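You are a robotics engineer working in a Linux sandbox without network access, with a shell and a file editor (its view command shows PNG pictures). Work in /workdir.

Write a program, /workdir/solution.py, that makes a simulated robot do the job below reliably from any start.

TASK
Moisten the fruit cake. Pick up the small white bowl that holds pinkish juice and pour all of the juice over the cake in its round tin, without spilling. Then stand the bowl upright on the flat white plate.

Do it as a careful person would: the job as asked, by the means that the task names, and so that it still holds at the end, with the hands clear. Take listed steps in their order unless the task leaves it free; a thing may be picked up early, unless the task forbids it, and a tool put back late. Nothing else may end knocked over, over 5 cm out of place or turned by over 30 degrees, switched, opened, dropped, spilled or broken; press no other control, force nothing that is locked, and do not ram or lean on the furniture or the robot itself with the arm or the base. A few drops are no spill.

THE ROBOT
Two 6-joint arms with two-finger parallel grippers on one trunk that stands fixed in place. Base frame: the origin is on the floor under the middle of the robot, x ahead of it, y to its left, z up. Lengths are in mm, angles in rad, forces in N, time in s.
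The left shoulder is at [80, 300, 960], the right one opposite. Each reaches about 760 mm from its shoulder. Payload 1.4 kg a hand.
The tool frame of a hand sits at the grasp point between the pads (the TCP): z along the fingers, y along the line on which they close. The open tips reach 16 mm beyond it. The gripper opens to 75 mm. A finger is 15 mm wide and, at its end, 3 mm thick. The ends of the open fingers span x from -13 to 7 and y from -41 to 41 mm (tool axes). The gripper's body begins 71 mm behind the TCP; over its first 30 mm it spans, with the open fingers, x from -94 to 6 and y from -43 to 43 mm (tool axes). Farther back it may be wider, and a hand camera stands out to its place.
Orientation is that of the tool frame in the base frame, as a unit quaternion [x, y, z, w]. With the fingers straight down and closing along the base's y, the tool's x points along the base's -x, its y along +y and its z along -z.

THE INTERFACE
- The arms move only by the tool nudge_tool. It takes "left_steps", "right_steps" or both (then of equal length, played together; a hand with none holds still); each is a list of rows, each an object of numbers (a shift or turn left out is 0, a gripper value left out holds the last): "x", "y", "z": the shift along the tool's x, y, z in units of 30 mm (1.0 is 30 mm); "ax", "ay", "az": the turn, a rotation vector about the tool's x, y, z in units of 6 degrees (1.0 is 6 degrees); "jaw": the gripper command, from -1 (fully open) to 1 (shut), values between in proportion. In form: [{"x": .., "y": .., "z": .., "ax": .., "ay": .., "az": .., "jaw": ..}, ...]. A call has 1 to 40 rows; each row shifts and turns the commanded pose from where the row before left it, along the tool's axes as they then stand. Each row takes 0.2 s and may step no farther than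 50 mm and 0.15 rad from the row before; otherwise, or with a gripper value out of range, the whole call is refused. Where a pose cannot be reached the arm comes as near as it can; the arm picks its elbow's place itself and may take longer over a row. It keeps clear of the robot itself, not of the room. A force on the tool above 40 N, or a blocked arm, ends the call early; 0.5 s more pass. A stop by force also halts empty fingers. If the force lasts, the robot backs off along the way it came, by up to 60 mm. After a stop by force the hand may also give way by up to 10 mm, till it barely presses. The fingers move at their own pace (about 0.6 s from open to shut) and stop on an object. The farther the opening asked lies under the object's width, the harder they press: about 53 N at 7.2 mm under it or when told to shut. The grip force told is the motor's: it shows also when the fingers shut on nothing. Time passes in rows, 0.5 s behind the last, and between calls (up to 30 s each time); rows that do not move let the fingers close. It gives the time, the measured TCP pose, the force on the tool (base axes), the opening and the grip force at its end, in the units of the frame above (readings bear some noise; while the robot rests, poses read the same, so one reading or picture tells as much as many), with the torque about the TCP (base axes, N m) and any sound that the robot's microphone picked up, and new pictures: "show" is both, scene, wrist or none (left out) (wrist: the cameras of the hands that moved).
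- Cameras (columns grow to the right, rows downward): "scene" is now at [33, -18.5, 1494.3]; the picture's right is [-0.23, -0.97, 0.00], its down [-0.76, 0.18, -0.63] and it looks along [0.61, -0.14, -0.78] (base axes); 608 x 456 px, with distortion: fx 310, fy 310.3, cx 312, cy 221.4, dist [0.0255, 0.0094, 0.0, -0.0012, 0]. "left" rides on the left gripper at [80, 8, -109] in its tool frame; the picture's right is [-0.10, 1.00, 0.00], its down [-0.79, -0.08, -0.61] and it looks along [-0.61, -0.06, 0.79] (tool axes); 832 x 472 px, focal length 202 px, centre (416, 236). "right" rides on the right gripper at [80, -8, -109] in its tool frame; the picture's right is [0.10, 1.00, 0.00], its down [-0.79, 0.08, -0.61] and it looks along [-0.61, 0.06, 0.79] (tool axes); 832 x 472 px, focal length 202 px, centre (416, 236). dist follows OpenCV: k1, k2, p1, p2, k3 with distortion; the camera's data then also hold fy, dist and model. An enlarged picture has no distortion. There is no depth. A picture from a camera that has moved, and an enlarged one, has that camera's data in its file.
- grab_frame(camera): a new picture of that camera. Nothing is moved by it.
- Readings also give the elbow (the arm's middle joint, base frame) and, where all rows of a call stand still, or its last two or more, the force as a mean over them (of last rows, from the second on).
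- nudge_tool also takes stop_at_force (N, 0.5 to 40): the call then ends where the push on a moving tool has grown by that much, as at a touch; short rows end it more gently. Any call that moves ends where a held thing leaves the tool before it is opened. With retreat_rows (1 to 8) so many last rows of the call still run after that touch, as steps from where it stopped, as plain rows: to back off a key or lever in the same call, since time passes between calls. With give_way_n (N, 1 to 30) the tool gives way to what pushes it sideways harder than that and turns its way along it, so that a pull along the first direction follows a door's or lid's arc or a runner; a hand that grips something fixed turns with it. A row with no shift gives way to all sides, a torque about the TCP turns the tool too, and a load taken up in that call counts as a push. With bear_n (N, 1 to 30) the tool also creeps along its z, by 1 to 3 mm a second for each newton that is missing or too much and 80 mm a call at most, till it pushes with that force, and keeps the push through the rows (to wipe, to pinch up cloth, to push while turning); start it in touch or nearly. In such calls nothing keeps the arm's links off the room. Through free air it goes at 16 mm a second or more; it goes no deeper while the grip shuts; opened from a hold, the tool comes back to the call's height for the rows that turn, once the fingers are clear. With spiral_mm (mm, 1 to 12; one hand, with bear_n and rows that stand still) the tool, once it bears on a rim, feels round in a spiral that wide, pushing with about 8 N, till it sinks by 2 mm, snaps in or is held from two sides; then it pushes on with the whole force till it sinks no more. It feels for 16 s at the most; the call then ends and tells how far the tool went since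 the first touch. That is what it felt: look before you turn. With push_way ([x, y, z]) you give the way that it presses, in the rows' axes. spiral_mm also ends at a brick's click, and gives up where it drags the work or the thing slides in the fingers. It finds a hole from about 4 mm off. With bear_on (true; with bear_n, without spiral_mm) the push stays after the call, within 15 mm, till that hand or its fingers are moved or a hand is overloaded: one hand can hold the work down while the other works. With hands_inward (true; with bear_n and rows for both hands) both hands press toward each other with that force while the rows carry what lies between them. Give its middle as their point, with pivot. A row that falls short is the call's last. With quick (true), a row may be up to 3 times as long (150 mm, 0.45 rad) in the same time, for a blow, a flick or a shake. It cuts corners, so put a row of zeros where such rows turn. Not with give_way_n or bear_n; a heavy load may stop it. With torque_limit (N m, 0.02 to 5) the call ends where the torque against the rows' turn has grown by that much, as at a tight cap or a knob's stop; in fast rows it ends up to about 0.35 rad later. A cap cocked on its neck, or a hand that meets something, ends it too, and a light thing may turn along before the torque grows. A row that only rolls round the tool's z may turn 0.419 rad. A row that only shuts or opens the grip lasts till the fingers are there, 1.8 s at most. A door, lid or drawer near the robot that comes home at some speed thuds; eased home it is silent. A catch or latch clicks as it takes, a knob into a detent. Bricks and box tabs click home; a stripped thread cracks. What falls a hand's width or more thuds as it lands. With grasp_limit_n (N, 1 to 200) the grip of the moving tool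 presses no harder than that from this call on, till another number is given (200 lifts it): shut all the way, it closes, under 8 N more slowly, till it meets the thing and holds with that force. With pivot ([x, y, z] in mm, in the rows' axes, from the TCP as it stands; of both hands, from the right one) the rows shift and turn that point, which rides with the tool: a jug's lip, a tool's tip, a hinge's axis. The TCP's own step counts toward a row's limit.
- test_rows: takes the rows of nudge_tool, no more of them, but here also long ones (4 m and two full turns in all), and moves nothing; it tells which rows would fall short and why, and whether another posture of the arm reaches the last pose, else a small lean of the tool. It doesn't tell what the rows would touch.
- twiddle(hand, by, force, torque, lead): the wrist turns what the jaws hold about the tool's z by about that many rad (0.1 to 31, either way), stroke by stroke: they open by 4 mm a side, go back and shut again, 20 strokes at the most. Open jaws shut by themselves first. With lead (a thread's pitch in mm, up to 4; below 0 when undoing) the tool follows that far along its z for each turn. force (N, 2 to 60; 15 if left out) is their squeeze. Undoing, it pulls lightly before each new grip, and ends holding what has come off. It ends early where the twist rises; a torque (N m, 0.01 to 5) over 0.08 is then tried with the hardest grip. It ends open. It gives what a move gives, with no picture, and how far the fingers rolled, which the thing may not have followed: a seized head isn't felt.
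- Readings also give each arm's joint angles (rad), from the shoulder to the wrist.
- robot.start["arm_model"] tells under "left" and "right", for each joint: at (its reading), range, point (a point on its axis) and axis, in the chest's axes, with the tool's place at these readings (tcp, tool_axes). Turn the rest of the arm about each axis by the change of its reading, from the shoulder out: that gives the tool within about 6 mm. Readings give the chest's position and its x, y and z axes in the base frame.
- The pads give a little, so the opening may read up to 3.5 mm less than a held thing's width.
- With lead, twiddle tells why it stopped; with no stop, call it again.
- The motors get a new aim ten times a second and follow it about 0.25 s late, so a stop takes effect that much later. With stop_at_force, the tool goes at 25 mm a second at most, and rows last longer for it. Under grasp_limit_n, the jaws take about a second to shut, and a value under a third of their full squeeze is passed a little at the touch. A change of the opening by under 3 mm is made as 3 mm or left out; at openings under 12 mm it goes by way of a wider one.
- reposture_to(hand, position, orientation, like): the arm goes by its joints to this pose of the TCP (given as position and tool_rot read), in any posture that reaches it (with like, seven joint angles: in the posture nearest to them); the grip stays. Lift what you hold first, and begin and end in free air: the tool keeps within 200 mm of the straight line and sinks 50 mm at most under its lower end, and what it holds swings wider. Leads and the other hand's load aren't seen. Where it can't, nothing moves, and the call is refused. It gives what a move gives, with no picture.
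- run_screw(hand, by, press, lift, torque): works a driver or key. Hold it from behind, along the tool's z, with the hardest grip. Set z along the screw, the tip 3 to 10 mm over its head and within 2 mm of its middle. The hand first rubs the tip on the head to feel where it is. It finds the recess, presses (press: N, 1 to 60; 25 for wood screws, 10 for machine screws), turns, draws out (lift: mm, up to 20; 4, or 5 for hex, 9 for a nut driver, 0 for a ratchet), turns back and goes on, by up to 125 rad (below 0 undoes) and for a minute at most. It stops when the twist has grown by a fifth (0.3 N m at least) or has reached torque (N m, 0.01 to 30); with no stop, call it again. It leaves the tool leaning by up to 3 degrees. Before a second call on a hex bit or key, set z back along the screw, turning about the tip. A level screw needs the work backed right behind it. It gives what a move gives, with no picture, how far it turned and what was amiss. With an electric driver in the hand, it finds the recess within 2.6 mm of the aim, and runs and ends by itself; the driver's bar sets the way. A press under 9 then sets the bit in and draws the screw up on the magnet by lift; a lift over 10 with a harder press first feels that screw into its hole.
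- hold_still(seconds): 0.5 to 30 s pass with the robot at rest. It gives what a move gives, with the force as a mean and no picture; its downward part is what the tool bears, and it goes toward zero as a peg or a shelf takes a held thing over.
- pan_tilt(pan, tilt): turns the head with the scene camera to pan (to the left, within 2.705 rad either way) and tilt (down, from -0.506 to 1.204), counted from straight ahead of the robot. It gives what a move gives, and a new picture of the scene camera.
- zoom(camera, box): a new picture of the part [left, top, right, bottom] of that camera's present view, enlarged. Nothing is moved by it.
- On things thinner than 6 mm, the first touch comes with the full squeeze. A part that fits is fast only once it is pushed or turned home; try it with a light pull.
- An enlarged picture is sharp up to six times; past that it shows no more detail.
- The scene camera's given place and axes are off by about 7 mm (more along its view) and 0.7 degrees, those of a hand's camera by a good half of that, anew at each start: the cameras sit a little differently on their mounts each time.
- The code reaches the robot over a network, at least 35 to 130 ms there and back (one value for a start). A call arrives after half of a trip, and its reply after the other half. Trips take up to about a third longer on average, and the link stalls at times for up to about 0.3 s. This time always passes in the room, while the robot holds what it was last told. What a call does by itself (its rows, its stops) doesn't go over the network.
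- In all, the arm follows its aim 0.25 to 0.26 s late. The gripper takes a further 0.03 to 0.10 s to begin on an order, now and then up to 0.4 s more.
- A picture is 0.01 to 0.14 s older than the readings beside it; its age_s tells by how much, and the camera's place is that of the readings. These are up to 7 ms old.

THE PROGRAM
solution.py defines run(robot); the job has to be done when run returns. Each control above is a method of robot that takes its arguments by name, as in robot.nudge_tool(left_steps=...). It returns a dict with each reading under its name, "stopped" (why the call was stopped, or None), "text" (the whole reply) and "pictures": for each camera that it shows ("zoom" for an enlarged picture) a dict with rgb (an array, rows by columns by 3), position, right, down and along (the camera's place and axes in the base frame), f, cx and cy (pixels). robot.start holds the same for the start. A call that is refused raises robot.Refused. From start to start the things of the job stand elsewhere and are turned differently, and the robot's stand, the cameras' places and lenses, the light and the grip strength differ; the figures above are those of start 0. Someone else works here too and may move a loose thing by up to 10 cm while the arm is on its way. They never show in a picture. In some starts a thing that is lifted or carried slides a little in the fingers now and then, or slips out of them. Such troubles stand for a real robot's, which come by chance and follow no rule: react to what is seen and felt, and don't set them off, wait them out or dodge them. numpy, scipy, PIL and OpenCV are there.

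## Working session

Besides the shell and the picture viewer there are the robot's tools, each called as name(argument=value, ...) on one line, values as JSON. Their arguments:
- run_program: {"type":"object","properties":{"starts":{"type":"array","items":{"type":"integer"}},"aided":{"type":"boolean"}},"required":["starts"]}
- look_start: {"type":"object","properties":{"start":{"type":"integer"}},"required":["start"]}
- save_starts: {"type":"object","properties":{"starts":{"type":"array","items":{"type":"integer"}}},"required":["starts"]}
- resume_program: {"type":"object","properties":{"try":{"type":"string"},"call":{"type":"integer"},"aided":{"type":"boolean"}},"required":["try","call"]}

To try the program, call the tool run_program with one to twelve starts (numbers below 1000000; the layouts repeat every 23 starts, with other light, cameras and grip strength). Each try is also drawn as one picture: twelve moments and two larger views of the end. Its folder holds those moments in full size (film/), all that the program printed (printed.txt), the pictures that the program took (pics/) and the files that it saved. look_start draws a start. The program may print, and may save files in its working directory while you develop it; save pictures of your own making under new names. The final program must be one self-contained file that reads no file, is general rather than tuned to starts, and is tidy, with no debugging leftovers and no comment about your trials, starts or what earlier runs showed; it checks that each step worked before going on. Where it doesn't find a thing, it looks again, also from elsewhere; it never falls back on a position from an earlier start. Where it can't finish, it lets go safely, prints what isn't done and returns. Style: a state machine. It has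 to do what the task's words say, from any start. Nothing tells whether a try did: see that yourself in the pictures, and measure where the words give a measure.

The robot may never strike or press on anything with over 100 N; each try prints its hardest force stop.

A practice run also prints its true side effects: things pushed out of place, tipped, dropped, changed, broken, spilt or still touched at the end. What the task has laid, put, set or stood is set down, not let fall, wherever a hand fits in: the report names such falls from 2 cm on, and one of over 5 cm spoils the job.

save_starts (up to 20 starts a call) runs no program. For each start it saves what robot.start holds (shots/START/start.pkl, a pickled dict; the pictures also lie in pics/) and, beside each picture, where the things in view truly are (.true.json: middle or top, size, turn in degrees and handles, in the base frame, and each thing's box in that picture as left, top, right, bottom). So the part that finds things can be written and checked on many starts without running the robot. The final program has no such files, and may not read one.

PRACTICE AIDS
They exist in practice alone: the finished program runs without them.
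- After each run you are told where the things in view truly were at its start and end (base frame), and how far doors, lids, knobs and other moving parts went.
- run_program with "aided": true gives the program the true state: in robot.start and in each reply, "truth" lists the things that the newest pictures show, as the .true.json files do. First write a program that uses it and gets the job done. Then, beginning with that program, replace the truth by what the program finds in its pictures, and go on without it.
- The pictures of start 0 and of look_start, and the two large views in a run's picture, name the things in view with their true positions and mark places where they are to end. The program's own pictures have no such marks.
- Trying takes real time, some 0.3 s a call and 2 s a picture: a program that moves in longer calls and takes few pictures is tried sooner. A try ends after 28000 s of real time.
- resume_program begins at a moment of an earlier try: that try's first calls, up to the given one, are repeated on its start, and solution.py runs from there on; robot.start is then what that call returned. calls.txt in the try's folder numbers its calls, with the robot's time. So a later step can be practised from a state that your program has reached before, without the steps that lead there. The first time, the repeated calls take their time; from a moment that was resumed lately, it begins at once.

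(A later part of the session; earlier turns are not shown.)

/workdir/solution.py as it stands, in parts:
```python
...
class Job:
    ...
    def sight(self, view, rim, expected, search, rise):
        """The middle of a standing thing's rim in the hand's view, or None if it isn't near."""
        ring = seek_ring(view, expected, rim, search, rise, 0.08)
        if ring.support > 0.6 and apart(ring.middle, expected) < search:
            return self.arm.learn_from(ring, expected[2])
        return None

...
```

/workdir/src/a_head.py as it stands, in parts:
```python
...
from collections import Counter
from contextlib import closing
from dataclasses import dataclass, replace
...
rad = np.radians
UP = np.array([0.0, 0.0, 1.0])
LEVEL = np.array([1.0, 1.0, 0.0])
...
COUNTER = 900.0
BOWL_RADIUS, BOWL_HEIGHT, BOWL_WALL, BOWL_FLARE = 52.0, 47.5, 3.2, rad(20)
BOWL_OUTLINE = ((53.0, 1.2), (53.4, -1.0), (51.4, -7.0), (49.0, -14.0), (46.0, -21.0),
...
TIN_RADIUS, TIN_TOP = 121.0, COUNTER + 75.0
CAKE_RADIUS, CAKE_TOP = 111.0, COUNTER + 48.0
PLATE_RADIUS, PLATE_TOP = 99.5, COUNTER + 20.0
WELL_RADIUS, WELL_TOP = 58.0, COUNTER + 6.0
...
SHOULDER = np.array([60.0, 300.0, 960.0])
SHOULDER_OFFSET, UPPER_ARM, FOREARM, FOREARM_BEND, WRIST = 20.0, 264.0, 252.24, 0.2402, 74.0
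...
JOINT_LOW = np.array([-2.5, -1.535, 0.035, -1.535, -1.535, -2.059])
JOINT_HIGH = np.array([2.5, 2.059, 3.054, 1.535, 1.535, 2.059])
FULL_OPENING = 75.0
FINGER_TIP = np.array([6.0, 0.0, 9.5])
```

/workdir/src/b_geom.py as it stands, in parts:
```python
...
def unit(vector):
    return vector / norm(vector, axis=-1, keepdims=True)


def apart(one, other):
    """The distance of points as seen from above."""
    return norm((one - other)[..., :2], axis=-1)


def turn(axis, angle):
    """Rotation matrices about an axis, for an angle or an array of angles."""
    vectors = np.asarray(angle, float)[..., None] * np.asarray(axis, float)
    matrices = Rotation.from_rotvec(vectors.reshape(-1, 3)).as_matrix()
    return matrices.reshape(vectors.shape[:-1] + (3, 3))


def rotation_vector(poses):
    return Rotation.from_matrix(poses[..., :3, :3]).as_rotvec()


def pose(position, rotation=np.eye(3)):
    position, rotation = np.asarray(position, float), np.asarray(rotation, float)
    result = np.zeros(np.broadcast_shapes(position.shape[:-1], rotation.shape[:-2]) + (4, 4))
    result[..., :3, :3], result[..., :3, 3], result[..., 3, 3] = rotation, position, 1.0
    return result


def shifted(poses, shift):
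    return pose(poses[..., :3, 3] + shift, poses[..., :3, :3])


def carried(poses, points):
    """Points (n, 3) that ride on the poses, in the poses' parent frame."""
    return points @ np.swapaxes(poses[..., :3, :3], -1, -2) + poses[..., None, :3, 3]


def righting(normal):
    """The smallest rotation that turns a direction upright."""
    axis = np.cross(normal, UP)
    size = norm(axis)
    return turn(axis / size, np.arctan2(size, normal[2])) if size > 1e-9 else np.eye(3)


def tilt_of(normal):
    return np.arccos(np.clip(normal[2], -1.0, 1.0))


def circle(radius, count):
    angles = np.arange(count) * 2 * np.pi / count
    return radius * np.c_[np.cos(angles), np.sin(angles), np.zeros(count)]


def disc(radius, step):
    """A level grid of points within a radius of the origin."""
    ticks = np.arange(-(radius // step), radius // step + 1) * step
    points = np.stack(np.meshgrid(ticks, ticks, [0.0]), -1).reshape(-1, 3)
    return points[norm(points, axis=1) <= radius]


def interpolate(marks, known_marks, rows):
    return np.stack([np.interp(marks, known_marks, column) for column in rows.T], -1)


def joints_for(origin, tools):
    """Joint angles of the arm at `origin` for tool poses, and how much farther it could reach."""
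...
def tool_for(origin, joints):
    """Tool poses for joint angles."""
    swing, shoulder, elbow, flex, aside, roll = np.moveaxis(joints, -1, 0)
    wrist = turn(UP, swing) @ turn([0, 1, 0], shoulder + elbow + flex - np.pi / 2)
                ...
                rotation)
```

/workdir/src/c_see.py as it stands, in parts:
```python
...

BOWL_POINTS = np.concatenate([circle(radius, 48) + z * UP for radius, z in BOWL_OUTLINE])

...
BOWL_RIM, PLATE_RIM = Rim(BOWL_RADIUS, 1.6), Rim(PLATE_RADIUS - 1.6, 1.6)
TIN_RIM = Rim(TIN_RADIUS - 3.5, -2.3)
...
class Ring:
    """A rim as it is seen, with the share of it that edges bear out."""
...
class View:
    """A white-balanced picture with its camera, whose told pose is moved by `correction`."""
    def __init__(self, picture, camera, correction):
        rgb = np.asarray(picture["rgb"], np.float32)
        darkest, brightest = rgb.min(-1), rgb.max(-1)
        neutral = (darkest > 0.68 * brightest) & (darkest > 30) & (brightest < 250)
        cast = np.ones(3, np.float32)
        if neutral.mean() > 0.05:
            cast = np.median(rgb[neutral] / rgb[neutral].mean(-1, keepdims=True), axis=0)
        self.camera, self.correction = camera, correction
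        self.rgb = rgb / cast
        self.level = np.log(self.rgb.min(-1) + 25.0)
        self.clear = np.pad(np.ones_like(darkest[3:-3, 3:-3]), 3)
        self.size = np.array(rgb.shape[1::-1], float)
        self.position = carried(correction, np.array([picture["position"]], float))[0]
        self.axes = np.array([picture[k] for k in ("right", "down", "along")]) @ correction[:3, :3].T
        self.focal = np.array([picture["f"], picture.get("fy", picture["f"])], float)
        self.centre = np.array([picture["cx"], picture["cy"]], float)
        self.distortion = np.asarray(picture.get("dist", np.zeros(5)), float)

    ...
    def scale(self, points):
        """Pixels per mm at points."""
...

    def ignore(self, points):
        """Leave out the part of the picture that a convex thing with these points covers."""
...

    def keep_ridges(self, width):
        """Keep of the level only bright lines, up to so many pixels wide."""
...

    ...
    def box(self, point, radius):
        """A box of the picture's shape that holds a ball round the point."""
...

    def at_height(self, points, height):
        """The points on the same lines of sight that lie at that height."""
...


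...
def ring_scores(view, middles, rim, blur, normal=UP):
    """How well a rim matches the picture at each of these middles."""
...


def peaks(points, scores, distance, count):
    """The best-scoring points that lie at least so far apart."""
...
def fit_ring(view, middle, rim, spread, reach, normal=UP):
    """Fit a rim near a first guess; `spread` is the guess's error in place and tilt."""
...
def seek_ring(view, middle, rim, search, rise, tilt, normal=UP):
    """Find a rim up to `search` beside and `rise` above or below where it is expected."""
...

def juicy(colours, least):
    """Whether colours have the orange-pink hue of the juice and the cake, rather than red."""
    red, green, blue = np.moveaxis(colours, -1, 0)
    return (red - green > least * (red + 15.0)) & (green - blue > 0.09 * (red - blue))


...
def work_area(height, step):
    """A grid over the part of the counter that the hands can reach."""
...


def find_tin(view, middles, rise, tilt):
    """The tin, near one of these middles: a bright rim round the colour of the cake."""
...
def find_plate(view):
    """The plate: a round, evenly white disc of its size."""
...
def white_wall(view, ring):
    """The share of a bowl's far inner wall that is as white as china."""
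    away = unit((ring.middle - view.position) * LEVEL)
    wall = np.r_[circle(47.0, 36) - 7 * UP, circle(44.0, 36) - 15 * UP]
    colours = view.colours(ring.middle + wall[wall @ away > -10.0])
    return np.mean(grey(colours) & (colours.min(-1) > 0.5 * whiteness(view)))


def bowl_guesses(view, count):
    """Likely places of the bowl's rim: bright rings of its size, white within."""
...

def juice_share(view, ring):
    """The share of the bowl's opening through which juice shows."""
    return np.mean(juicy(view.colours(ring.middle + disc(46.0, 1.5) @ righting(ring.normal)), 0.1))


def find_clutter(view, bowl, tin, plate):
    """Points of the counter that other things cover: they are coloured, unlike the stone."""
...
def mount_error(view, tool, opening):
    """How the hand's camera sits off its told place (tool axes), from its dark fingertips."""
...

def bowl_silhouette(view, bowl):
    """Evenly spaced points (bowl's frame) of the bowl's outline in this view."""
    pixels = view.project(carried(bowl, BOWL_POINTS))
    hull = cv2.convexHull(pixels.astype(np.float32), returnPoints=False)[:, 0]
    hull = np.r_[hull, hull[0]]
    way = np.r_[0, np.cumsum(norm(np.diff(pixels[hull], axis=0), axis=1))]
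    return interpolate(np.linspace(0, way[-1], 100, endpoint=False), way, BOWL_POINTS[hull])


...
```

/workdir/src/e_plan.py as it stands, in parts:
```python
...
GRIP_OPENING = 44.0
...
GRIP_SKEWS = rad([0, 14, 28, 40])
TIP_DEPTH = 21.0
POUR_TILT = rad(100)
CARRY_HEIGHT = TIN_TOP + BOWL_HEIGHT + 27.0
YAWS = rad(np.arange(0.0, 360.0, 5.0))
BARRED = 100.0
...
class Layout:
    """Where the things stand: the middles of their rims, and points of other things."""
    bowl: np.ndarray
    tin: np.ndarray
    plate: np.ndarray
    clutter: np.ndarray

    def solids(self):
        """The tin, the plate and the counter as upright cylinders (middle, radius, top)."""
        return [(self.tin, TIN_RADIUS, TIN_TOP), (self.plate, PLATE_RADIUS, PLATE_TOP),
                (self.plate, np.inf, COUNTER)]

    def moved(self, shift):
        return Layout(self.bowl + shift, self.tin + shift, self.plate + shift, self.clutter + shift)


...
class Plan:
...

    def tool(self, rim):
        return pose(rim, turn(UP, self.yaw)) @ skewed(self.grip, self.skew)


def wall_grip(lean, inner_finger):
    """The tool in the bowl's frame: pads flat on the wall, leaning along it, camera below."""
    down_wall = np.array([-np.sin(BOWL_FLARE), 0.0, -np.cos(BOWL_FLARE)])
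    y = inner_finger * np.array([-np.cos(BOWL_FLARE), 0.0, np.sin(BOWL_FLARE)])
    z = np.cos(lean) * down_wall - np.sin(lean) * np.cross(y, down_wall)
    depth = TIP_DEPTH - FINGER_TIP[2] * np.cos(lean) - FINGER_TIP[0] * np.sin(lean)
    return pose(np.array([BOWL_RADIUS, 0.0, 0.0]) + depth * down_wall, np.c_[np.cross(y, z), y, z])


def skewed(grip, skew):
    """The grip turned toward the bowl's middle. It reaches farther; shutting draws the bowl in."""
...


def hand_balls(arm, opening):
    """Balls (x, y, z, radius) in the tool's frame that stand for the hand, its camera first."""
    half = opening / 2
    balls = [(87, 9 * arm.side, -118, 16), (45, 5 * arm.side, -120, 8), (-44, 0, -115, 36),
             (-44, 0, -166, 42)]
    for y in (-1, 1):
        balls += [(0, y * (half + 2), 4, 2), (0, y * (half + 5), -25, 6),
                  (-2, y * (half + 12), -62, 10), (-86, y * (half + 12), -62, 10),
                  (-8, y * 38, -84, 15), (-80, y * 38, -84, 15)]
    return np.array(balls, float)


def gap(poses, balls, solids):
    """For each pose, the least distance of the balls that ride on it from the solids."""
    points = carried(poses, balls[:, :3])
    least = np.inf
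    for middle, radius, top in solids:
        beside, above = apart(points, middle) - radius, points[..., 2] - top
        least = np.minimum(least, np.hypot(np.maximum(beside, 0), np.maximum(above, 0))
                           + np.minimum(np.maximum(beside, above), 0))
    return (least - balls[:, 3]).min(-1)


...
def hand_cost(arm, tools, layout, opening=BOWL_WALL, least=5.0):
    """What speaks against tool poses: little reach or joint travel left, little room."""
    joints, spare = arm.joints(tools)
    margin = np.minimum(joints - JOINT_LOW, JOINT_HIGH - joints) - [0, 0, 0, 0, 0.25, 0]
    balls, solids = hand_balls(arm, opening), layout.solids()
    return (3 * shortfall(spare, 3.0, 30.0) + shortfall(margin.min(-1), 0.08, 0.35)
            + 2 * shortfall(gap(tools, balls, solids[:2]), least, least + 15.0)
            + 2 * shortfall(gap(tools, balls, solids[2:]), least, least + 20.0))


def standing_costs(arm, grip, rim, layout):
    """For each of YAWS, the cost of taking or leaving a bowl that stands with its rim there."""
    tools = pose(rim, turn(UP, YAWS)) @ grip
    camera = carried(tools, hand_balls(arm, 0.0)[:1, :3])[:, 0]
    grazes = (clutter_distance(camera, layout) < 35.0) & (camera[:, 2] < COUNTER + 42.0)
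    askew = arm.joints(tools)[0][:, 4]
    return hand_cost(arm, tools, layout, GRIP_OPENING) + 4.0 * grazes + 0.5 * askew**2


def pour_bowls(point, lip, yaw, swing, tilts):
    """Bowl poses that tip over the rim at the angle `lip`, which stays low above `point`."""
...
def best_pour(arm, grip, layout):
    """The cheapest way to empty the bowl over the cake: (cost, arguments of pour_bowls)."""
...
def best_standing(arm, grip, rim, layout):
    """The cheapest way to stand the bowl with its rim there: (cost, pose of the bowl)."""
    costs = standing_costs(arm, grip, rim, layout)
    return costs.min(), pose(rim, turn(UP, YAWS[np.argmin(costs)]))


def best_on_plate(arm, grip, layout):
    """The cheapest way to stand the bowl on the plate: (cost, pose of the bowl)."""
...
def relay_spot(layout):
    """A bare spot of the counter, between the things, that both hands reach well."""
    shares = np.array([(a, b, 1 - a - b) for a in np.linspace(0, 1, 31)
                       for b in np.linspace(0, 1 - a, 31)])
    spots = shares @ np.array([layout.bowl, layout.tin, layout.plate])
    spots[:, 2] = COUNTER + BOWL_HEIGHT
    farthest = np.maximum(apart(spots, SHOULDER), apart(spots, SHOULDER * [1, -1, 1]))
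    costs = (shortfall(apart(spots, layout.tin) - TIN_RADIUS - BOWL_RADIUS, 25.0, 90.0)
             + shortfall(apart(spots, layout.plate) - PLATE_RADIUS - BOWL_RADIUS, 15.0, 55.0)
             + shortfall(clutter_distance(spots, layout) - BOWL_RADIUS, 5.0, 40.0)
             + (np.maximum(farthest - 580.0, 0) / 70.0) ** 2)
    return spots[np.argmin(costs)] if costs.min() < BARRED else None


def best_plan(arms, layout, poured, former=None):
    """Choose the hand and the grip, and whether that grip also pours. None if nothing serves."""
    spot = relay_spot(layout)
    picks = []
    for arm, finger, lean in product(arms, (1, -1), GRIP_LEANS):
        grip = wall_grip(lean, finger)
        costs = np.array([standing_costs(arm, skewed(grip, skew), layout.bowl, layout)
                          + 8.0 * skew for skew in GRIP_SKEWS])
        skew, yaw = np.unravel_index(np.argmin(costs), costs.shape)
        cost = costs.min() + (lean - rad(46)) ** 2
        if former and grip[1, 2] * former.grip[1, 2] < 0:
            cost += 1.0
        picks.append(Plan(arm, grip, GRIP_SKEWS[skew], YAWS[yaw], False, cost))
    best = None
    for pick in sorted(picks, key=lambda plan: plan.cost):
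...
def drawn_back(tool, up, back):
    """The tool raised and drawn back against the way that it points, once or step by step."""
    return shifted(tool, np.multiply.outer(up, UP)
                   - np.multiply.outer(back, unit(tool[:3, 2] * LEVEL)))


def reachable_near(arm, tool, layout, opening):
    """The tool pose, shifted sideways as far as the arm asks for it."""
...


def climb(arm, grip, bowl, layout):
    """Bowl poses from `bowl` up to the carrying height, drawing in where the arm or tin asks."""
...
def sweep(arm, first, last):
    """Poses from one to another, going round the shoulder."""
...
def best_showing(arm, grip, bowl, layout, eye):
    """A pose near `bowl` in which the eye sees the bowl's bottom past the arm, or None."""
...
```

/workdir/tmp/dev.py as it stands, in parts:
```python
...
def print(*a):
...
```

View /workdir/tmp/o.png

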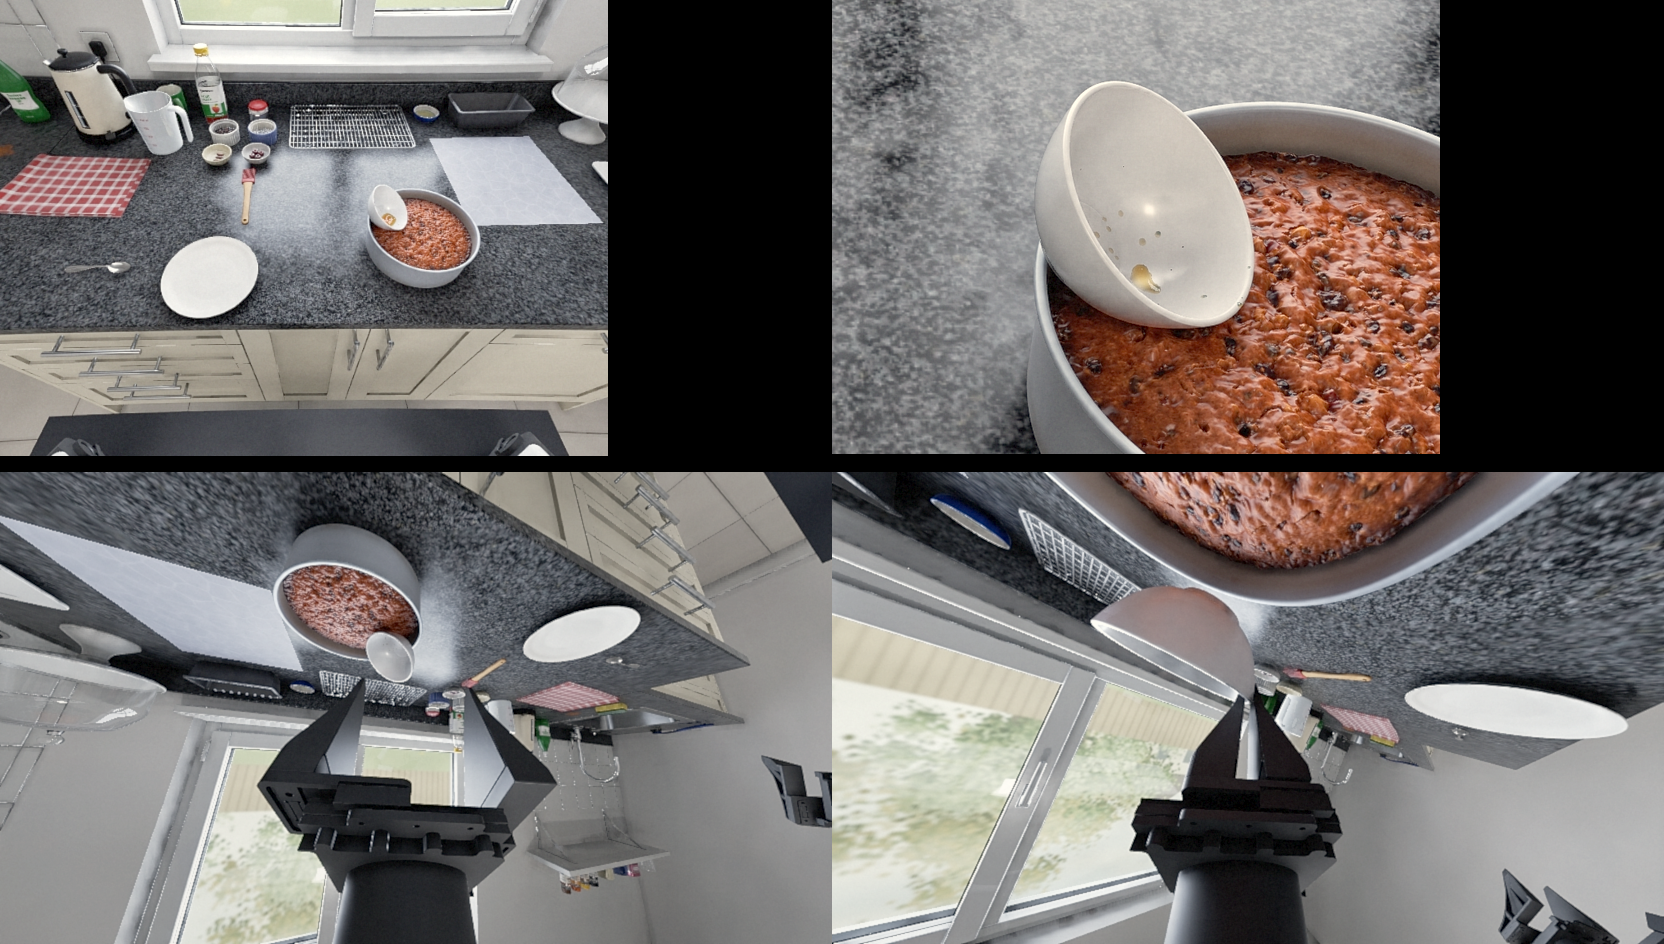

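```bash
cd /workdir && cp -r src src_v1 && cp tmp/dev.py tmp/dev_v1.py && python3 - <<'E'
import re
def sub(path, old, new, count=1):
    s=open(path).read()
    assert s.count(old)>=1,(path,old)
    open(path,'w').write(s.replace(old,new,count))
sub('src/a_head.py','3.2, rad(20)','3.2, rad(24)')
s=open('src/c_see.py').read()
s=s[:s.index('\n\ndef bowl_silhouette')]
open('src/c_see.py','w').write(s)
sub('src/c_see.py','''def juicy(colours, least):''','''def seek_tilted_rings(view, middle, rim, search, heights):
    """The best fits, of unlike tilt, for a rim that may lie any way near a line of sight."""
    normals = turn(disc(MOST_TILT, rad(12)), 1.0) @ UP
    middles = np.concatenate([view.at_height(middle + disc(search, 6.0), z) for z in heights])
    blur = 3.5 * view.scale(middle)
    scores = np.array([ring_scores(view, middles, rim, blur, normal) for normal in normals])
    guesses = peaks(np.c_[middles[scores.argmax(1)], 100.0 * normals], scores.max(1), 30.0, 6)
    rings = [fit_ring(view, guess[:3], rim, (15.0, 0.15), 4.0 * blur, guess[3:] / 100.0)
             for guess in guesses]
    return [ring for ring in rings if ring.support > 0.7]


def still_there(view, middle, rim, least):
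    """Whether at least this share of a level rim's visible part is borne out where it was."""
    ring = fit_ring(view, middle, rim, (6.0, 0.015), 4.0)
    return ring.support > least and apart(view.at_height(ring.middle, middle[2]), middle) < 15.0


def juicy(colours, least):''')
sub('src/c_see.py','''BOWL_POINTS = ''','''MOST_TILT = rad(61)
BOWL_POINTS = ''')
sub('src/c_see.py','''        self.axes = np.array([picture[k] for k in ("right", "down", "along")]) @ correction[:3, :3].T
''','''        self.axes = np.array([correction[:3, :3] @ picture[k] for k in ("right", "down", "along")])
''')
E
cat > src/d_arm.py <<'E'


# ---------------------------------------------------------------- moving

BRISK, CAREFUL, GENTLE, CREEP = 200.0, 85.0, 50.0, 25.0  # mm/s
MM_PER_RAD = 300.0
ROW_TIME, MOST_ROWS, RAMP_ROWS = 0.2, 40, 3
SAFE_HEIGHT = TIN_TOP + 85.0
COMMAND_LOW = np.maximum(JOINT_LOW + 0.02, [-np.inf, -np.inf, FOREARM_BEND + 0.1] + [-np.inf] * 3)
COMMAND_HIGH = JOINT_HIGH - 0.02
MOST_BIAS, MOST_LAG = 0.09, 40.0
JOINT_DOUBT = rad([1.0, 1.0, 1.0, 1.6, 1.6, 2.2])
PARKED = np.array([0.9, -0.55, 2.0, 0.42, 0.0, 0.0])
OVERLOOKING = np.array([-0.35, -0.25, 1.35, 1.45, 0.0, 0.0])


class Trouble(Exception):
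    """A step did not work."""


class Arm:
    """An arm. Its soft joints are read off their true angles, and they trail their command."""

    def __init__(self, robot, name, side):
        self.robot, self.name, self.side = robot, name, side
        self.origin = SHOULDER * [1, side, 1]
        self.offsets = np.zeros(6)  # the true joint angles less the read ones
        self.mount = np.zeros(3)  # how the camera sits off its told place, in the tool's axes
        self.bias = np.zeros(6)  # what the joints have to be told beyond the wanted angles
        self.note(robot.start)
        self.command = self.reading

    def note(self, reply):
        self.reading = pose(reply[f"{self.name}_position"],
                            Rotation.from_quat(reply[f"{self.name}_tool_rot"]).as_matrix())
        self.angles = joints_for(self.origin, self.reading)[0]
        self.opening = reply[f"{self.name}_gripper_width"]

    @property
    def tool(self):
        return tool_for(self.origin, self.angles + self.offsets)

    def joints(self, tools):
        """The joint readings at which the tool truly has these poses, and the reach left."""
        angles, spare = joints_for(self.origin, tools)
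        return angles - self.offsets, spare

    def toward_shoulder(self, point):
        return unit((self.origin - point) * LEVEL)

    def send(self, commands, opening=None, **options):
        """One call of nudge_tool through these commanded poses."""
        steps = inv(np.concatenate([self.command[None], commands[:-1]])) @ commands
        rows = [dict(zip(("x", "y", "z", "ax", "ay", "az"), row)) for row in
                np.c_[steps[:, :3, 3] / 30.0, rotation_vector(steps) / rad(6)].tolist()]
        if opening is not None:
            rows[0]["jaw"] = 1.0 - 2.0 * opening / FULL_OPENING
        reply = self.robot.nudge_tool(**{f"{self.name}_steps": rows}, **options)
        self.note(reply)
        self.command = commands[-1]
        if reply["stopped"] or "out of reach" in reply["text"]:
            near = norm((self.reading - self.command)[:3, 3]) < MOST_LAG
            self.restate(reply[f"{self.name}_joint angles"])
            if not (near and "blocked" in str(reply["stopped"])):
                raise Trouble(reply["stopped"] or f"the {self.name} hand fell short")
        return reply

    def restate(self, posture):
        """After a stop the robot's command is not known: tell it to stay where it is."""
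        self.command, self.bias = self.reading, np.zeros(6)
        with suppress(self.robot.Refused):
            self.note(self.robot.reposture_to(
                hand=self.name, position=self.command[:3, 3].tolist(), like=list(posture),
                orientation=Rotation.from_matrix(self.command[:3, :3]).as_quat().tolist()))

    def follow(self, tools, speed, opening=None):
        """Pass through tool poses by the joints, easing in and out."""
        wanted = self.joints(tools.reshape(-1, 4, 4))[0]
        angles = np.vstack([joints_for(self.origin, self.command)[0],
                            np.clip(wanted + self.bias, COMMAND_LOW, COMMAND_HIGH)])
        angles = interpolate(np.linspace(0, len(wanted), 25 * len(wanted) + 1),
                             np.arange(len(angles)), angles)
        poses = tool_for(self.origin, angles)
        steps = inv(poses[:-1]) @ poses[1:]
        turns = np.maximum(norm(rotation_vector(steps), axis=1),
                           abs(np.diff(angles, axis=0)).max(1))
        way = np.r_[0, np.cumsum(np.maximum(norm(steps[:, :3, 3], axis=1), MM_PER_RAD * turns))]
        rows = int(way[-1] / (speed * ROW_TIME)) + 1
        calls = -(-rows // (MOST_ROWS - RAMP_ROWS))
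        middles = np.arange(-(-rows // calls) + min(rows, RAMP_ROWS)) + 0.5
        pace = np.minimum(np.minimum(middles, middles[::-1]), RAMP_ROWS)
        for call in range(calls):
            marks = (call + np.cumsum(pace) / pace.sum()) * way[-1] / calls
            self.send(tool_for(self.origin, interpolate(marks, way, angles)), opening)

    def settle(self, tool, tolerance):
        """Make up for sag and friction at this pose. Gives how far off the tool remains."""
        for _ in range(4):
            off = inv(tool) @ self.tool
            if norm(off[:3, 3]) < tolerance and norm(rotation_vector(off)) < tolerance / 150.0:
                break
            lag = self.joints(tool)[0] - self.angles
            self.bias = np.clip(self.bias + 0.9 * lag, -MOST_BIAS, MOST_BIAS)
            self.follow(tool, GENTLE)
        return norm((tool - self.tool)[:3, 3])

    def go(self, tools, speed, tolerance, opening=None):
        self.follow(tools, speed, opening)
        return self.settle(tools.reshape(-1, 4, 4)[-1], tolerance)

    def set_jaws(self, opening, **options):
        self.send(np.array([self.command] * 6), opening, **options)

    def take_posture(self, angles, facing=None):
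        """Rise clear of the things, then take these joint angles, swung toward a point if given."""
        angles = angles * [self.side, 1, 1, 1, 1, 1]
        if facing is not None:
            angles[0] = np.arctan2(facing[1] - self.origin[1], facing[0] - self.origin[0])
        posture = tool_for(self.origin, angles + self.offsets)
        if norm((posture - self.tool)[:3, 3]) < MOST_LAG:
            return
        self.bias = np.zeros(6)
        if self.tool[2, 3] < SAFE_HEIGHT - 10.0:
            rise = np.linspace(0, SAFE_HEIGHT - self.tool[2, 3], 12)[1:, None]
            slope = UP + 0.5 * self.toward_shoulder(self.tool[:3, 3])
            self.follow(shifted(self.tool, rise * slope), CAREFUL)
        self.follow(posture, BRISK, FULL_OPENING)

    def look(self):
        picture = self.send(self.command[None], show="wrist")["pictures"][self.name]
        return View(picture, self.name, self.tool @ pose(self.mount) @ inv(self.reading))

    def gauge_camera(self):
        """Find how the camera sits on the hand, once."""
        if not self.mount.any():
            found = mount_error(self.look(), self.tool, self.opening)
            self.mount = self.mount if found is None else found

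    def learn_from(self, ring, expected):
        """Fit the joints' offsets to a level rim of known height. Gives its middle, or None."""
        seen = inv(self.tool) @ pose(ring.middle, righting(ring.normal).T)

        def misfit(offsets):
            rim = tool_for(self.origin, self.angles + offsets) @ seen
            return np.r_[offsets / JOINT_DOUBT, (rim[:3, 3] - expected) / [20.0, 20.0, 0.5],
                         rim[:2, 2] / 0.005]

        fit = least_squares(misfit, self.offsets, x_scale=JOINT_DOUBT)
        if fit.cost > 25.0:
            return None
        self.offsets = fit.x
        return np.r_[(self.tool @ seen)[:2, 3], expected[2]]
E
sed -i 's/^from contextlib import closing$/from contextlib import closing, suppress/' src/a_head.py
python3 - <<'E'
def sub(path, old, new, count=1):
    s=open(path).read()
    assert s.count(old)>=1,(path,old)
    open(path,'w').write(s.replace(old,new,count))
p='/workdir/src/e_plan.py'
sub(p,'TIP_DEPTH = 21.0','TIP_DEPTH = 24.0\nDOWN_WALL = np.array([-np.sin(BOWL_FLARE), 0.0, -np.cos(BOWL_FLARE)])')
sub(p,'BOWL_HEIGHT + 27.0','BOWL_HEIGHT + 34.0')
sub(p,'''    """Where the things stand: the middles of their rims, and points of other things."""
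    bowl: np.ndarray
    tin: np.ndarray
    plate: np.ndarray
    clutter: np.ndarray

    def solids(self):
        """The tin, the plate and the counter as upright cylinders (middle, radius, top)."""
        return [(self.tin, TIN_RADIUS, TIN_TOP), (self.plate, PLATE_RADIUS, PLATE_TOP),
                (self.plate, np.inf, COUNTER)]

    def moved(self, shift):
        return Layout(self.bowl + shift, self.tin + shift, self.plate + shift, self.clutter + shift)
''','''    """Where the things are: the middles of their rims, the bowl's axis, points of other things."""
    bowl: np.ndarray
    axis: np.ndarray
    tin: np.ndarray
    plate: np.ndarray
    clutter: np.ndarray

    @property
    def bowl_on_counter(self):
        return tilt_of(self.axis) < rad(1) and abs(self.bowl[2] - COUNTER - BOWL_HEIGHT) < 1.0

    def bowls(self, yaws):
        """The bowl's pose, with the grip on the side that each yaw names."""
        return pose(self.bowl, righting(self.axis).T @ turn(UP, yaws))

    def solids(self):
        """Tin, cake, plate and counter as upright tubes (middle, inner and outer radius, top)."""
        return [(self.tin, CAKE_RADIUS, TIN_RADIUS, TIN_TOP),
                (self.tin, -np.inf, TIN_RADIUS, CAKE_TOP),
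                (self.plate, -np.inf, PLATE_RADIUS, PLATE_TOP),
                (self.plate, -np.inf, np.inf, COUNTER)]

    def moved(self, shift):
        return Layout(self.bowl + shift, self.axis, self.tin + shift, self.plate + shift,
                      self.clutter + shift)
''')
sub(p,'''    def tool(self, rim):
        return pose(rim, turn(UP, self.yaw)) @ skewed(self.grip, self.skew)
''','''    def tool(self, layout, heights=0.0):
        """The tool at the bowl's wall, or at heights above it on its way there."""
        grips = drawn_back(skewed(self.grip, self.skew), heights, 0.45 * np.asarray(heights))
        return layout.bowls(self.yaw) @ grips

    def overlook(self, layout):
        """A tool pose from which the hand's camera sees the bowl's whole rim from above."""
        camera = (self.grip @ np.r_[CAMERA, 1.0])[2]
        tool = self.tool(layout, max(OVERLOOK_HEIGHT - camera, 100.0))
        return reachable_near(self.arm, drawn_back(tool, 0.0, 15.0), layout, self.opening)
''')
sub(p,'YAWS = ','OVERLOOK_HEIGHT = 125.0\nYAWS = ')
sub(p,'''    down_wall = np.array([-np.sin(BOWL_FLARE), 0.0, -np.cos(BOWL_FLARE)])
''','')
s=open(p).read().replace('down_wall','DOWN_WALL');open(p,'w').write(s)
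sub(p,'''def hand_balls(''','''def slid(grip, share):
    """The grip once the bowl has slid this share of the way out of it, drooping as it goes."""
    return pose(grip[:3, 3] - share * (TIP_DEPTH - 2.0) * DOWN_WALL,
                turn([0, 1, 0], share * rad(6)) @ grip[:3, :3])


def hand_balls(''')
sub(p,'''    for middle, radius, top in solids:
        beside, above = apart(points, middle) - radius, points[..., 2] - top
''','''    for middle, inner, outer, top in solids:
        out = apart(points, middle)
        beside, above = np.maximum(out - outer, inner - out), points[..., 2] - top
''')
sub(p,'solids[:2]), least','solids[:3]), least')
sub(p,'solids[2:]), least','solids[3:]), least')
sub(p,'''def standing_costs(arm, grip, rim, layout):
    """For each of YAWS, the cost of taking or leaving a bowl that stands with its rim there."""
    tools = pose(rim, turn(UP, YAWS)) @ grip
''','''def resting_costs(arm, tools, layout):
    """The cost of taking or leaving the bowl with each of these tool poses."""
''')
sub(p,'''    costs = standing_costs(arm, grip, rim, layout)
    return costs.min(), pose(rim, turn(UP, YAWS[np.argmin(costs)]))
''','''    bowls = pose(rim, turn(UP, YAWS))
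    costs = resting_costs(arm, bowls @ grip, layout)
    return costs.min(), bowls[np.argmin(costs)]
''')
sub(p,'''standing_costs(arm, skewed(grip, skew), layout.bowl, layout)''','''resting_costs(arm, layout.bowls(YAWS) @ skewed(grip, skew), layout)''')
sub(p,'''    """The tool raised and drawn back against the way that it points, once or step by step."""
    return shifted(tool, np.multiply.outer(up, UP)
                   - np.multiply.outer(back, unit(tool[:3, 2] * LEVEL)))''','''    """The tool raised and drawn back against the way that it points, once or step by step."""
    return shifted(tool, np.multiply.outer(up, UP)
                   - np.multiply.outer(back, unit(tool[:3, 2] * LEVEL)))''')
sub('/workdir/src/a_head.py','FINGER_TIP = np.array([6.0, 0.0, 9.5])','FINGER_TIP, CAMERA = np.array([6.0, 0.0, 9.5]), np.array([80.0, 0.0, -109.0])')
E
cat > src/f_job.py <<'E'


# ---------------------------------------------------------------- the job

HEAD_POSES = ((0.0, 0.85), (0.35, 0.8), (-0.35, 0.8), (0.0, 1.05))
STEPS_BACK = ((0.0, 70.0), (50.0, 110.0), (100.0, 150.0))
LEAST_WIDTH, BEAD_WIDTH, MOST_WIDTH = 1.5, 2.0, 16.0
SOME_JUICE = 0.04
MOST_VISITS, MOST_TROUBLES = 10, 3


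class Job:
    """The state machine. A state is a method that gives the next state, or None at the end."""

    def __init__(self, robot):
        self.robot = robot
        self.arms = [Arm(robot, "left", 1.0), Arm(robot, "right", -1.0)]
        self.scene_shift = np.zeros(3)  # from where the head sees things to where a hand does
        self.layout = self.plan = self.pouring = self.rest = None
        self.held = None  # the tool in the bowl's frame, while the bowl is in the hand
        self.first_width = None  # the opening of the fresh grip
        self.left_at = None  # where the bowl's rim was when it last left the hand
        self.poured = self.placed = self.stood_still = self.quitting = False
        self.visits, self.troubles = Counter(), Counter()

    def run(self):
        state = self.survey
        while state:
            self.visits[state] += 1
            if self.visits[state] > MOST_VISITS or self.troubles[state] >= MOST_TROUBLES:
                state = self.give_up
            try:
                state = state()
            except (Trouble, self.robot.Refused) as trouble:
                print(f"Trouble in {state.__name__}: {trouble}")
                self.troubles[state] += 1
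                state = self.recover
        if not self.poured:
            print("Not done: the juice has not been poured over the cake.")
        if not self.placed:
            print("Not done: the bowl does not stand upright on the plate.")
        if self.poured and self.placed:
            print("Done: the juice is on the cake and the bowl stands on the plate.")

    # ---- states

    def survey(self):
        """Park the arms, find the things and see what is left to do."""
        for arm in self.arms:
            arm.take_posture(PARKED)
            arm.gauge_camera()
        if self.quitting:
            return None
        former = self.layout
        self.layout, juice = self.find_things()
        self.stood_still = former is not None and apart(former.bowl, self.layout.bowl) < 10.0
        self.poured = self.poured and not juice
        self.placed = (tilt_of(self.layout.axis) < rad(8)
                       and apart(self.layout.bowl, self.layout.plate) < WELL_RADIUS - 22.0)
        return None if self.poured and self.placed else self.approach

    def approach(self):
        """Choose hand and grip, and find the bowl with that hand's camera."""
        first = self.plan = self.first_plan()
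        self.sight_bowl(60.0 if self.stood_still else 32.0)
        self.plan = best_plan([self.arm], self.layout, self.poured, first)
        if not self.plan:
            self.plan = first
            raise Trouble(f"the {self.arm.name} hand does not reach the bowl")
        if norm(rotation_vector(inv(first.tool(self.layout)) @ self.plan.tool(self.layout))) > 0.5:
            self.sight_bowl(20.0)
        return self.take

    def take(self):
        """Come down over the bowl's wall and pinch it."""
        arm, plan, layout = self.arm, self.plan, self.layout
        arm.go(plan.tool(layout, [100.0, 80.0, 60.0]), CAREFUL, 4.0, plan.opening)
        if not still_there(arm.look(), layout.bowl, layout.axis, BOWL_RIM, 0.4):
            raise Trouble("the bowl is not under the hand")
        if arm.go(plan.tool(layout, np.linspace(50.0, 0.0, 6)), GENTLE, 2.0) > 9.0:
            raise Trouble("the hand did not get to the bowl's wall")
        arm.set_jaws(0.0, grasp_limit_n=60.0)
        self.placed, self.held, self.first_width = False, plan.grip, arm.opening
        self.check_hold()
        return self.lift

    def lift(self):
        """Raise the bowl to where it passes over everything."""
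        bowls = climb(self.arm, self.held, self.bowl, self.layout)
        self.arm.go(bowls[:4] @ self.held, GENTLE, 8.0)
        self.check_hold()
        self.arm.go(bowls[min(4, len(bowls) - 1):] @ self.held, CAREFUL, 6.0)
        self.check_hold()
        if self.bowl[2, 3] < CARRY_HEIGHT - 25.0:
            raise Trouble("the bowl did not come up")
        if self.quitting:
            return self.carry_to_counter
        if self.poured:
            return self.carry_to_plate
        return self.carry_to_cake if self.plan.pours else self.carry_to_counter

    def carry_to_cake(self):
        """Bring the bowl over the cake, and make sure that the tin is still under it."""
        cost, self.pouring = best_pour(self.arm, self.held, self.layout)
        if cost >= BARRED:
            return self.carry_to_counter
        self.carry(pour_bowls(*self.pouring, 0.0))
        if still_there(self.scene(*HEAD_POSES[0]), self.layout.tin, UP, TIN_RIM, 0.35):
            return self.pour
        return self.seek_tin

    def seek_tin(self):
        """Take the bowl out of the way and find the tin anew."""
        former = self.layout.tin
        for up, back in STEPS_BACK[1:]:
            self.step_back(self.bowl, up, back)
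            for view in (self.scene(*HEAD_POSES[0]), self.look_past_bowl()):
                ring = find_tin(view, former + disc(130.0, 13.0), 0.0, 0.03)
                if ring:
                    self.layout.tin = view.at_height(ring.middle, TIN_TOP)
                    return self.carry_to_cake if apart(self.layout.tin, former) > 15.0 else self.pour
        raise Trouble("the tin could not be found")

    def pour(self):
        """Tip the bowl slowly past the vertical, let it drain and right it."""
        bowls = pour_bowls(*self.pouring, np.linspace(0.0, POUR_TILT, 21))
        self.carry(bowls[0])
        self.arm.follow(bowls @ self.held, GENTLE)
        self.robot.hold_still(seconds=2.5)
        self.check_hold()
        self.poured = tilt_of(self.bowl[:3, 2]) > rad(80)
        self.arm.go(bowls[::-1] @ self.held, 1.5 * CAREFUL, 8.0)
        self.check_hold()
        return self.inspect if self.poured else self.carry_to_cake

    def inspect(self):
        """Show the bowl to the head's camera, and pour again if juice is left."""
        scene = self.scene(*HEAD_POSES[0])
        showing = best_showing(self.arm, self.held, self.bowl, self.layout, scene.position)
        if showing is None or self.visits[self.inspect] > 2:
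            return self.carry_to_plate
        self.carry(showing)
        close = self.zoom(scene, self.bowl[:3, 3], 100.0)
        ring = seek_ring(close, self.bowl[:3, 3], BOWL_RIM, 36.0, 0.0, 0.08, self.bowl[:3, 2])
        self.poured = ring.support < 0.5 or juice_share(close, ring) < SOME_JUICE
        return self.carry_to_plate if self.poured else self.carry_to_cake

    def carry_to_plate(self):
        """Bring the bowl over the plate, and find the plate with the hand's camera."""
        cost, self.rest = best_on_plate(self.arm, self.held, self.layout)
        if cost >= BARRED:
            return self.carry_to_counter
        above = climb(self.arm, self.held, self.rest, self.layout)[-1]
        for up, back in STEPS_BACK:
            self.step_back(above, up, back)
            ring = seek_ring(self.look_past_bowl(), self.layout.plate, PLATE_RIM, 120.0, 6.0, 0.03)
            if ring.support > 0.8:
                self.layout.plate = np.r_[ring.middle[:2], PLATE_TOP]
                cost, self.rest = best_on_plate(self.arm, self.held, self.layout)
                return self.set_down if cost < BARRED else self.carry_to_counter
        raise Trouble("the plate could not be found")

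    def carry_to_counter(self):
        """Choose a bare spot of the counter to stand the bowl on."""
        spot = relay_spot(self.layout)
        cost, self.rest = best_standing(self.arm, self.held, spot, self.layout)
        if cost >= BARRED and self.layout.bowl_on_counter:
            self.rest = self.layout.bowls(self.plan.yaw)
        return self.set_down

    def set_down(self):
        """Lower the bowl until it is felt to stand."""
        arm, layout = self.arm, self.layout
        way = climb(arm, self.held, self.rest, layout)[::-1]
        self.carry(way[0])
        arm.go(way[:-5] @ self.held, CAREFUL, 4.0)
        if (apart(self.rest[:3, 3], layout.plate) < WELL_RADIUS and not self.troubles[self.set_down]
                and not still_there(self.look_past_bowl(), layout.plate, UP, PLATE_RIM, 0.5)):
            raise Trouble("the plate is not under the bowl")
        self.check_hold()
        arm.go(way[-5:-2] @ self.held, GENTLE, 3.0)
        self.check_hold()
        heights = []
        for above in np.arange(12.0, -50.0, -4.0):
            arm.follow(shifted(self.rest, above * UP) @ self.held, CREEP)
            heights.append(self.bowl[2, 3] - self.rest[2, 3])
            steps = 3 if heights[-1] < 7.0 else 8
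            if len(heights) > steps and heights[-1 - steps] - heights[-1] < 1.1 * steps:
                return self.let_go
        raise Trouble("the bowl met nothing to stand on")

    def let_go(self):
        """Open the hand and draw it up, clear of the bowl's wall."""
        if self.held is not None:
            self.left_at, self.held = self.bowl[:3, 3], None
        self.arm.set_jaws(max(self.arm.opening, GRIP_OPENING))
        if self.arm.opening < GRIP_OPENING - 10.0:
            raise Trouble("the hand did not open")
        heights = np.linspace(10.0, 70.0, 7)
        self.arm.follow(drawn_back(self.arm.tool, heights, 0.3 * heights), GENTLE)
        return self.survey

    def recover(self):
        """Go on from a safe state after a step has failed."""
        if self.held is not None:
            return self.lift if self.holds_wall() else self.let_go
        near_bowl = self.plan and norm(self.arm.tool[:3, 3] - self.layout.bowl) < 90.0
        return self.let_go if near_bowl else self.survey

    def give_up(self):
        """Stand the bowl down, let go and park; where even that fails, stop."""
        if self.quitting:
            return None
        self.quitting = True
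        self.visits.clear()
        self.troubles.clear()
        return self.recover

    # ---- holding and carrying

    @property
    def arm(self):
        return self.plan.arm

    @property
    def bowl(self):
        return self.arm.tool @ inv(self.held)

    def first_plan(self):
        """A plan for the bowl as the head saw it; the hand may find it somewhat nearer."""
        layout = self.layout
        for nearer in (0.0, 20.0, 40.0):
            bowl = layout.bowl - nearer * unit(layout.bowl * LEVEL)
            plan = best_plan(self.arms, replace(layout, bowl=bowl), self.poured)
            if plan:
                return plan
        raise Trouble("no hand reaches the bowl")

    def holds_wall(self):
        return LEAST_WIDTH < self.arm.opening < MOST_WIDTH

    def check_hold(self):
        """Make sure that the bowl is in the hand. The grip narrows as the curved wall slides out."""
        if not self.holds_wall():
            raise Trouble("the bowl's wall is not between the fingers")
        share = (self.first_width - self.arm.opening) / max(self.first_width - BEAD_WIDTH, 1.0)
        self.held = slid(self.plan.grip, np.clip(share, 0.0, 1.0))

    def carry(self, bowl):
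        """Take the bowl to this pose, and make up for a slide on the way."""
        self.arm.follow(sweep(self.arm, self.bowl, bowl)[1:] @ self.held,
                        1.5 * CAREFUL if self.poured else CAREFUL)
        self.check_hold()
        self.arm.settle(bowl @ self.held, 7.0)

    def step_back(self, bowl, up, back):
        tool = drawn_back(bowl @ self.held, up, back)
        self.carry(reachable_near(self.arm, tool, self.layout, BOWL_WALL) @ inv(self.held))

    # ---- looking

    def scene(self, pan, tilt):
        picture = self.robot.pan_tilt(pan=pan, tilt=tilt)["pictures"]["scene"]
        return View(picture, "scene", pose(self.scene_shift))

    def zoom(self, view, point, radius):
        """An enlarged view round a point, made to show rims."""
        reply = self.robot.zoom(camera=view.camera, box=view.box(point, radius))
        close = View(reply["pictures"]["zoom"], view.camera, view.correction)
        close.keep_ridges(2.2 * BOWL_WALL * close.scale(point))
        return close

    def look_past_bowl(self):
        view = self.arm.look()
        view.ignore(carried(self.bowl, BOWL_POINTS))
        return view

    def overviews(self):
        """Views of the counter: with the head turned several ways, then from each hand."""
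        for pan, tilt in HEAD_POSES:
            yield self.scene(pan, tilt)
        for arm in self.arms:
            arm.take_posture(OVERLOOKING)
            try:
                yield arm.look()
            finally:
                arm.take_posture(PARKED)

    def find_things(self):
        """The layout, and whether the bowl holds juice."""
        tin = plate = bowl = None
        with closing(self.overviews()) as views:
            for view in views:
                ring = find_tin(view, work_area(TIN_TOP, 12.0), 0.0, 0.02) if tin is None else None
                tin = view.at_height(ring.middle, TIN_TOP) if ring else tin
                plate = find_plate(view) if plate is None else plate
                bowl = bowl or self.find_bowl(view, tin, plate)
                if bowl and tin is not None and plate is not None:
                    ring, juice = bowl
                    clutter = find_clutter(view, ring.middle, tin, plate)
                    return Layout(ring.middle, ring.normal, tin, plate, clutter), juice
        found = {"bowl": bowl, "tin": tin, "plate": plate}
        raise Trouble("not found: " + ", ".join(name for name in found if found[name] is None))

    def find_bowl(self, view, tin, plate):
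        """The bowl's rim and whether it holds juice, or None."""
        handled = self.left_at is not None
        for guess in [self.left_at] * handled + bowl_guesses(view, 3):
            close = self.zoom(view, guess, 100.0)
            ring = seek_ring(close, guess, BOWL_RIM, 36.0, 0.0, 0.03)
            juice = juice_share(close, ring) > SOME_JUICE
            middle = standing_rim(close, ring, tin, plate)
            if (ring.support > 0.7 and tilt_of(ring.normal) < rad(6) and (juice or handled)
                    and abs(ring.middle[2] - middle[2]) < 30.0 and white_wall(close, ring) > 0.6):
                return Ring(middle, UP, ring.support), juice
        return self.find_tilted_bowl(view) if handled and view.camera == "scene" else None

    def find_tilted_bowl(self, view):
        """As find_bowl. Two tilts look alike in one view, so the hand's view decides."""
        below = np.r_[self.left_at[:2], TIN_TOP]
        close = self.zoom(view, below, 180.0)
        rings = seek_tilted_rings(close, below, BOWL_RIM, 130.0, TIN_TOP + np.array([-24, 4, 32]))
        rings = [ring for ring in rings if white_wall(close, ring) > 0.5]
        if not rings:
            return None
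        self.arm.take_posture(OVERLOOKING, rings[0].middle)
        near = self.zoom(self.arm.look(), rings[0].middle, 110.0)
        pairs = [(ring, seek_ring(near, ring.middle, BOWL_RIM, 30.0, 18.0, 0.08, ring.normal))
                 for ring in rings]
        self.arm.take_posture(PARKED)
        ring, seen = max(pairs, key=lambda two: two[1].support - norm(two[0].normal - two[1].normal))
        return (seen, juice_share(close, ring) > SOME_JUICE) if seen.support > 0.6 else None

    def sight_bowl(self, search):
        """Find the bowl from above. Standing on the counter, it also shows the arm's errors."""
        arm, layout = self.arm, self.layout
        arm.follow(self.plan.overlook(layout), BRISK, self.plan.opening)
        close = self.zoom(arm.look(), layout.bowl, BOWL_RADIUS + search + 20.0)
        ring = seek_ring(close, layout.bowl, BOWL_RIM, search, 24.0, 0.08, layout.axis)
        if ring.support < 0.8 or apart(ring.middle, layout.bowl) > search + 10.0:
            raise Trouble("the bowl is not where it was seen")
        if layout.bowl_on_counter:
            middle = arm.learn_from(ring, layout.bowl)
            if middle is None:
                raise Trouble("the bowl does not stand as it seemed to")
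            self.scene_shift = self.scene_shift + middle - layout.bowl
            self.layout = layout.moved(middle - layout.bowl)
        else:
            layout.bowl, layout.axis = ring.middle, ring.normal


def run(robot):
    Job(robot).run()
E
python3 - <<'E'
def sub(path, old, new, count=1):
    s=open(path).read()
    assert s.count(old)>=1,(path,old)
    open(path,'w').write(s.replace(old,new,count))
p='/workdir/src/c_see.py'
sub(p,'''def still_there(view, middle, rim, least):
    """Whether at least this share of a level rim's visible part is borne out where it was."""
    ring = fit_ring(view, middle, rim, (6.0, 0.015), 4.0)
''','''def still_there(view, middle, normal, rim, least):
    """Whether at least this share of a rim's visible part is borne out where it was."""
    ring = fit_ring(view, middle, rim, (5.0, 0.015), max(4.0, 5.0 * view.scale(middle)), normal)
''')
sub(p,'''def juice_share(''','''def standing_rim(view, ring, tin, plate):
    """The middle of an upright bowl's rim, at the height that goes with what it stands on."""
    for middle, radius, top in ((tin, CAKE_RADIUS, CAKE_TOP), (plate, PLATE_RADIUS, WELL_TOP)):
        rim = view.at_height(ring.middle, top + BOWL_HEIGHT)
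        if middle is not None and apart(rim, middle) < radius:
            return rim
    return view.at_height(ring.middle, COUNTER + BOWL_HEIGHT)


def juice_share(''')
sub(p,'''    away = unit((ring.middle - view.position) * LEVEL)
    wall = np.r_[circle(47.0, 36) - 7 * UP, circle(44.0, 36) - 15 * UP]
    colours = view.colours(ring.middle + wall[wall @ away > -10.0])
''','''    wall = np.r_[circle(47.0, 36) - 7 * UP, circle(44.0, 36) - 15 * UP] @ righting(ring.normal)
    ahead = wall @ unit(ring.middle - view.position)
    colours = view.colours(ring.middle + wall[ahead > np.percentile(ahead, 45)])
''')
p='/workdir/src/e_plan.py'
sub(p,'''    return spots[np.argmin(costs)] if costs.min() < BARRED else None
''','''    return spots[np.argmin(costs)] if costs.min() < BARRED else None
''')
E
grep -n "relay_spot" -A14 src/e_plan.py | head -40
```

```text
196:def relay_spot(layout):
197-    """A bare spot of the counter, between the things, that both hands reach well."""
198-    shares = np.array([(a, b, 1 - a - b) for a in np.linspace(0, 1, 31)
199-                       for b in np.linspace(0, 1 - a, 31)])
200-    spots = shares @ np.array([layout.bowl, layout.tin, layout.plate])
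201-    spots[:, 2] = COUNTER + BOWL_HEIGHT
202-    farthest = np.maximum(apart(spots, SHOULDER), apart(spots, SHOULDER * [1, -1, 1]))
203-    costs = (shortfall(apart(spots, layout.tin) - TIN_RADIUS - BOWL_RADIUS, 25.0, 90.0)
204-             + shortfall(apart(spots, layout.plate) - PLATE_RADIUS - BOWL_RADIUS, 15.0, 55.0)
205-             + shortfall(clutter_distance(spots, layout) - BOWL_RADIUS, 5.0, 40.0)
206-             + (np.maximum(farthest - 580.0, 0) / 70.0) ** 2)
207-    return spots[np.argmin(costs)] if costs.min() < BARRED else None
208-
209-
210-def best_plan(arms, layout, poured, former=None):
--
212:    spot = relay_spot(layout)
213-    picks = []
214-    for arm, finger, lean in product(arms, (1, -1), GRIP_LEANS):
215-        grip = wall_grip(lean, finger)
216-        costs = np.array([resting_costs(arm, layout.bowls(YAWS) @ skewed(grip, skew), layout)
217-                          + 8.0 * skew for skew in GRIP_SKEWS])
218-        skew, yaw = np.unravel_index(np.argmin(costs), costs.shape)
219-        cost = costs.min() + (lean - rad(46)) ** 2
220-        if former and grip[1, 2] * former.grip[1, 2] < 0:
221-            cost += 1.0
222-        picks.append(Plan(arm, grip, GRIP_SKEWS[skew], YAWS[yaw], False, cost))
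223-    best = None
224-    for pick in sorted(picks, key=lambda plan: plan.cost):
225-        limit = best.cost if best else BARRED
226-        if pick.cost >= limit:
```

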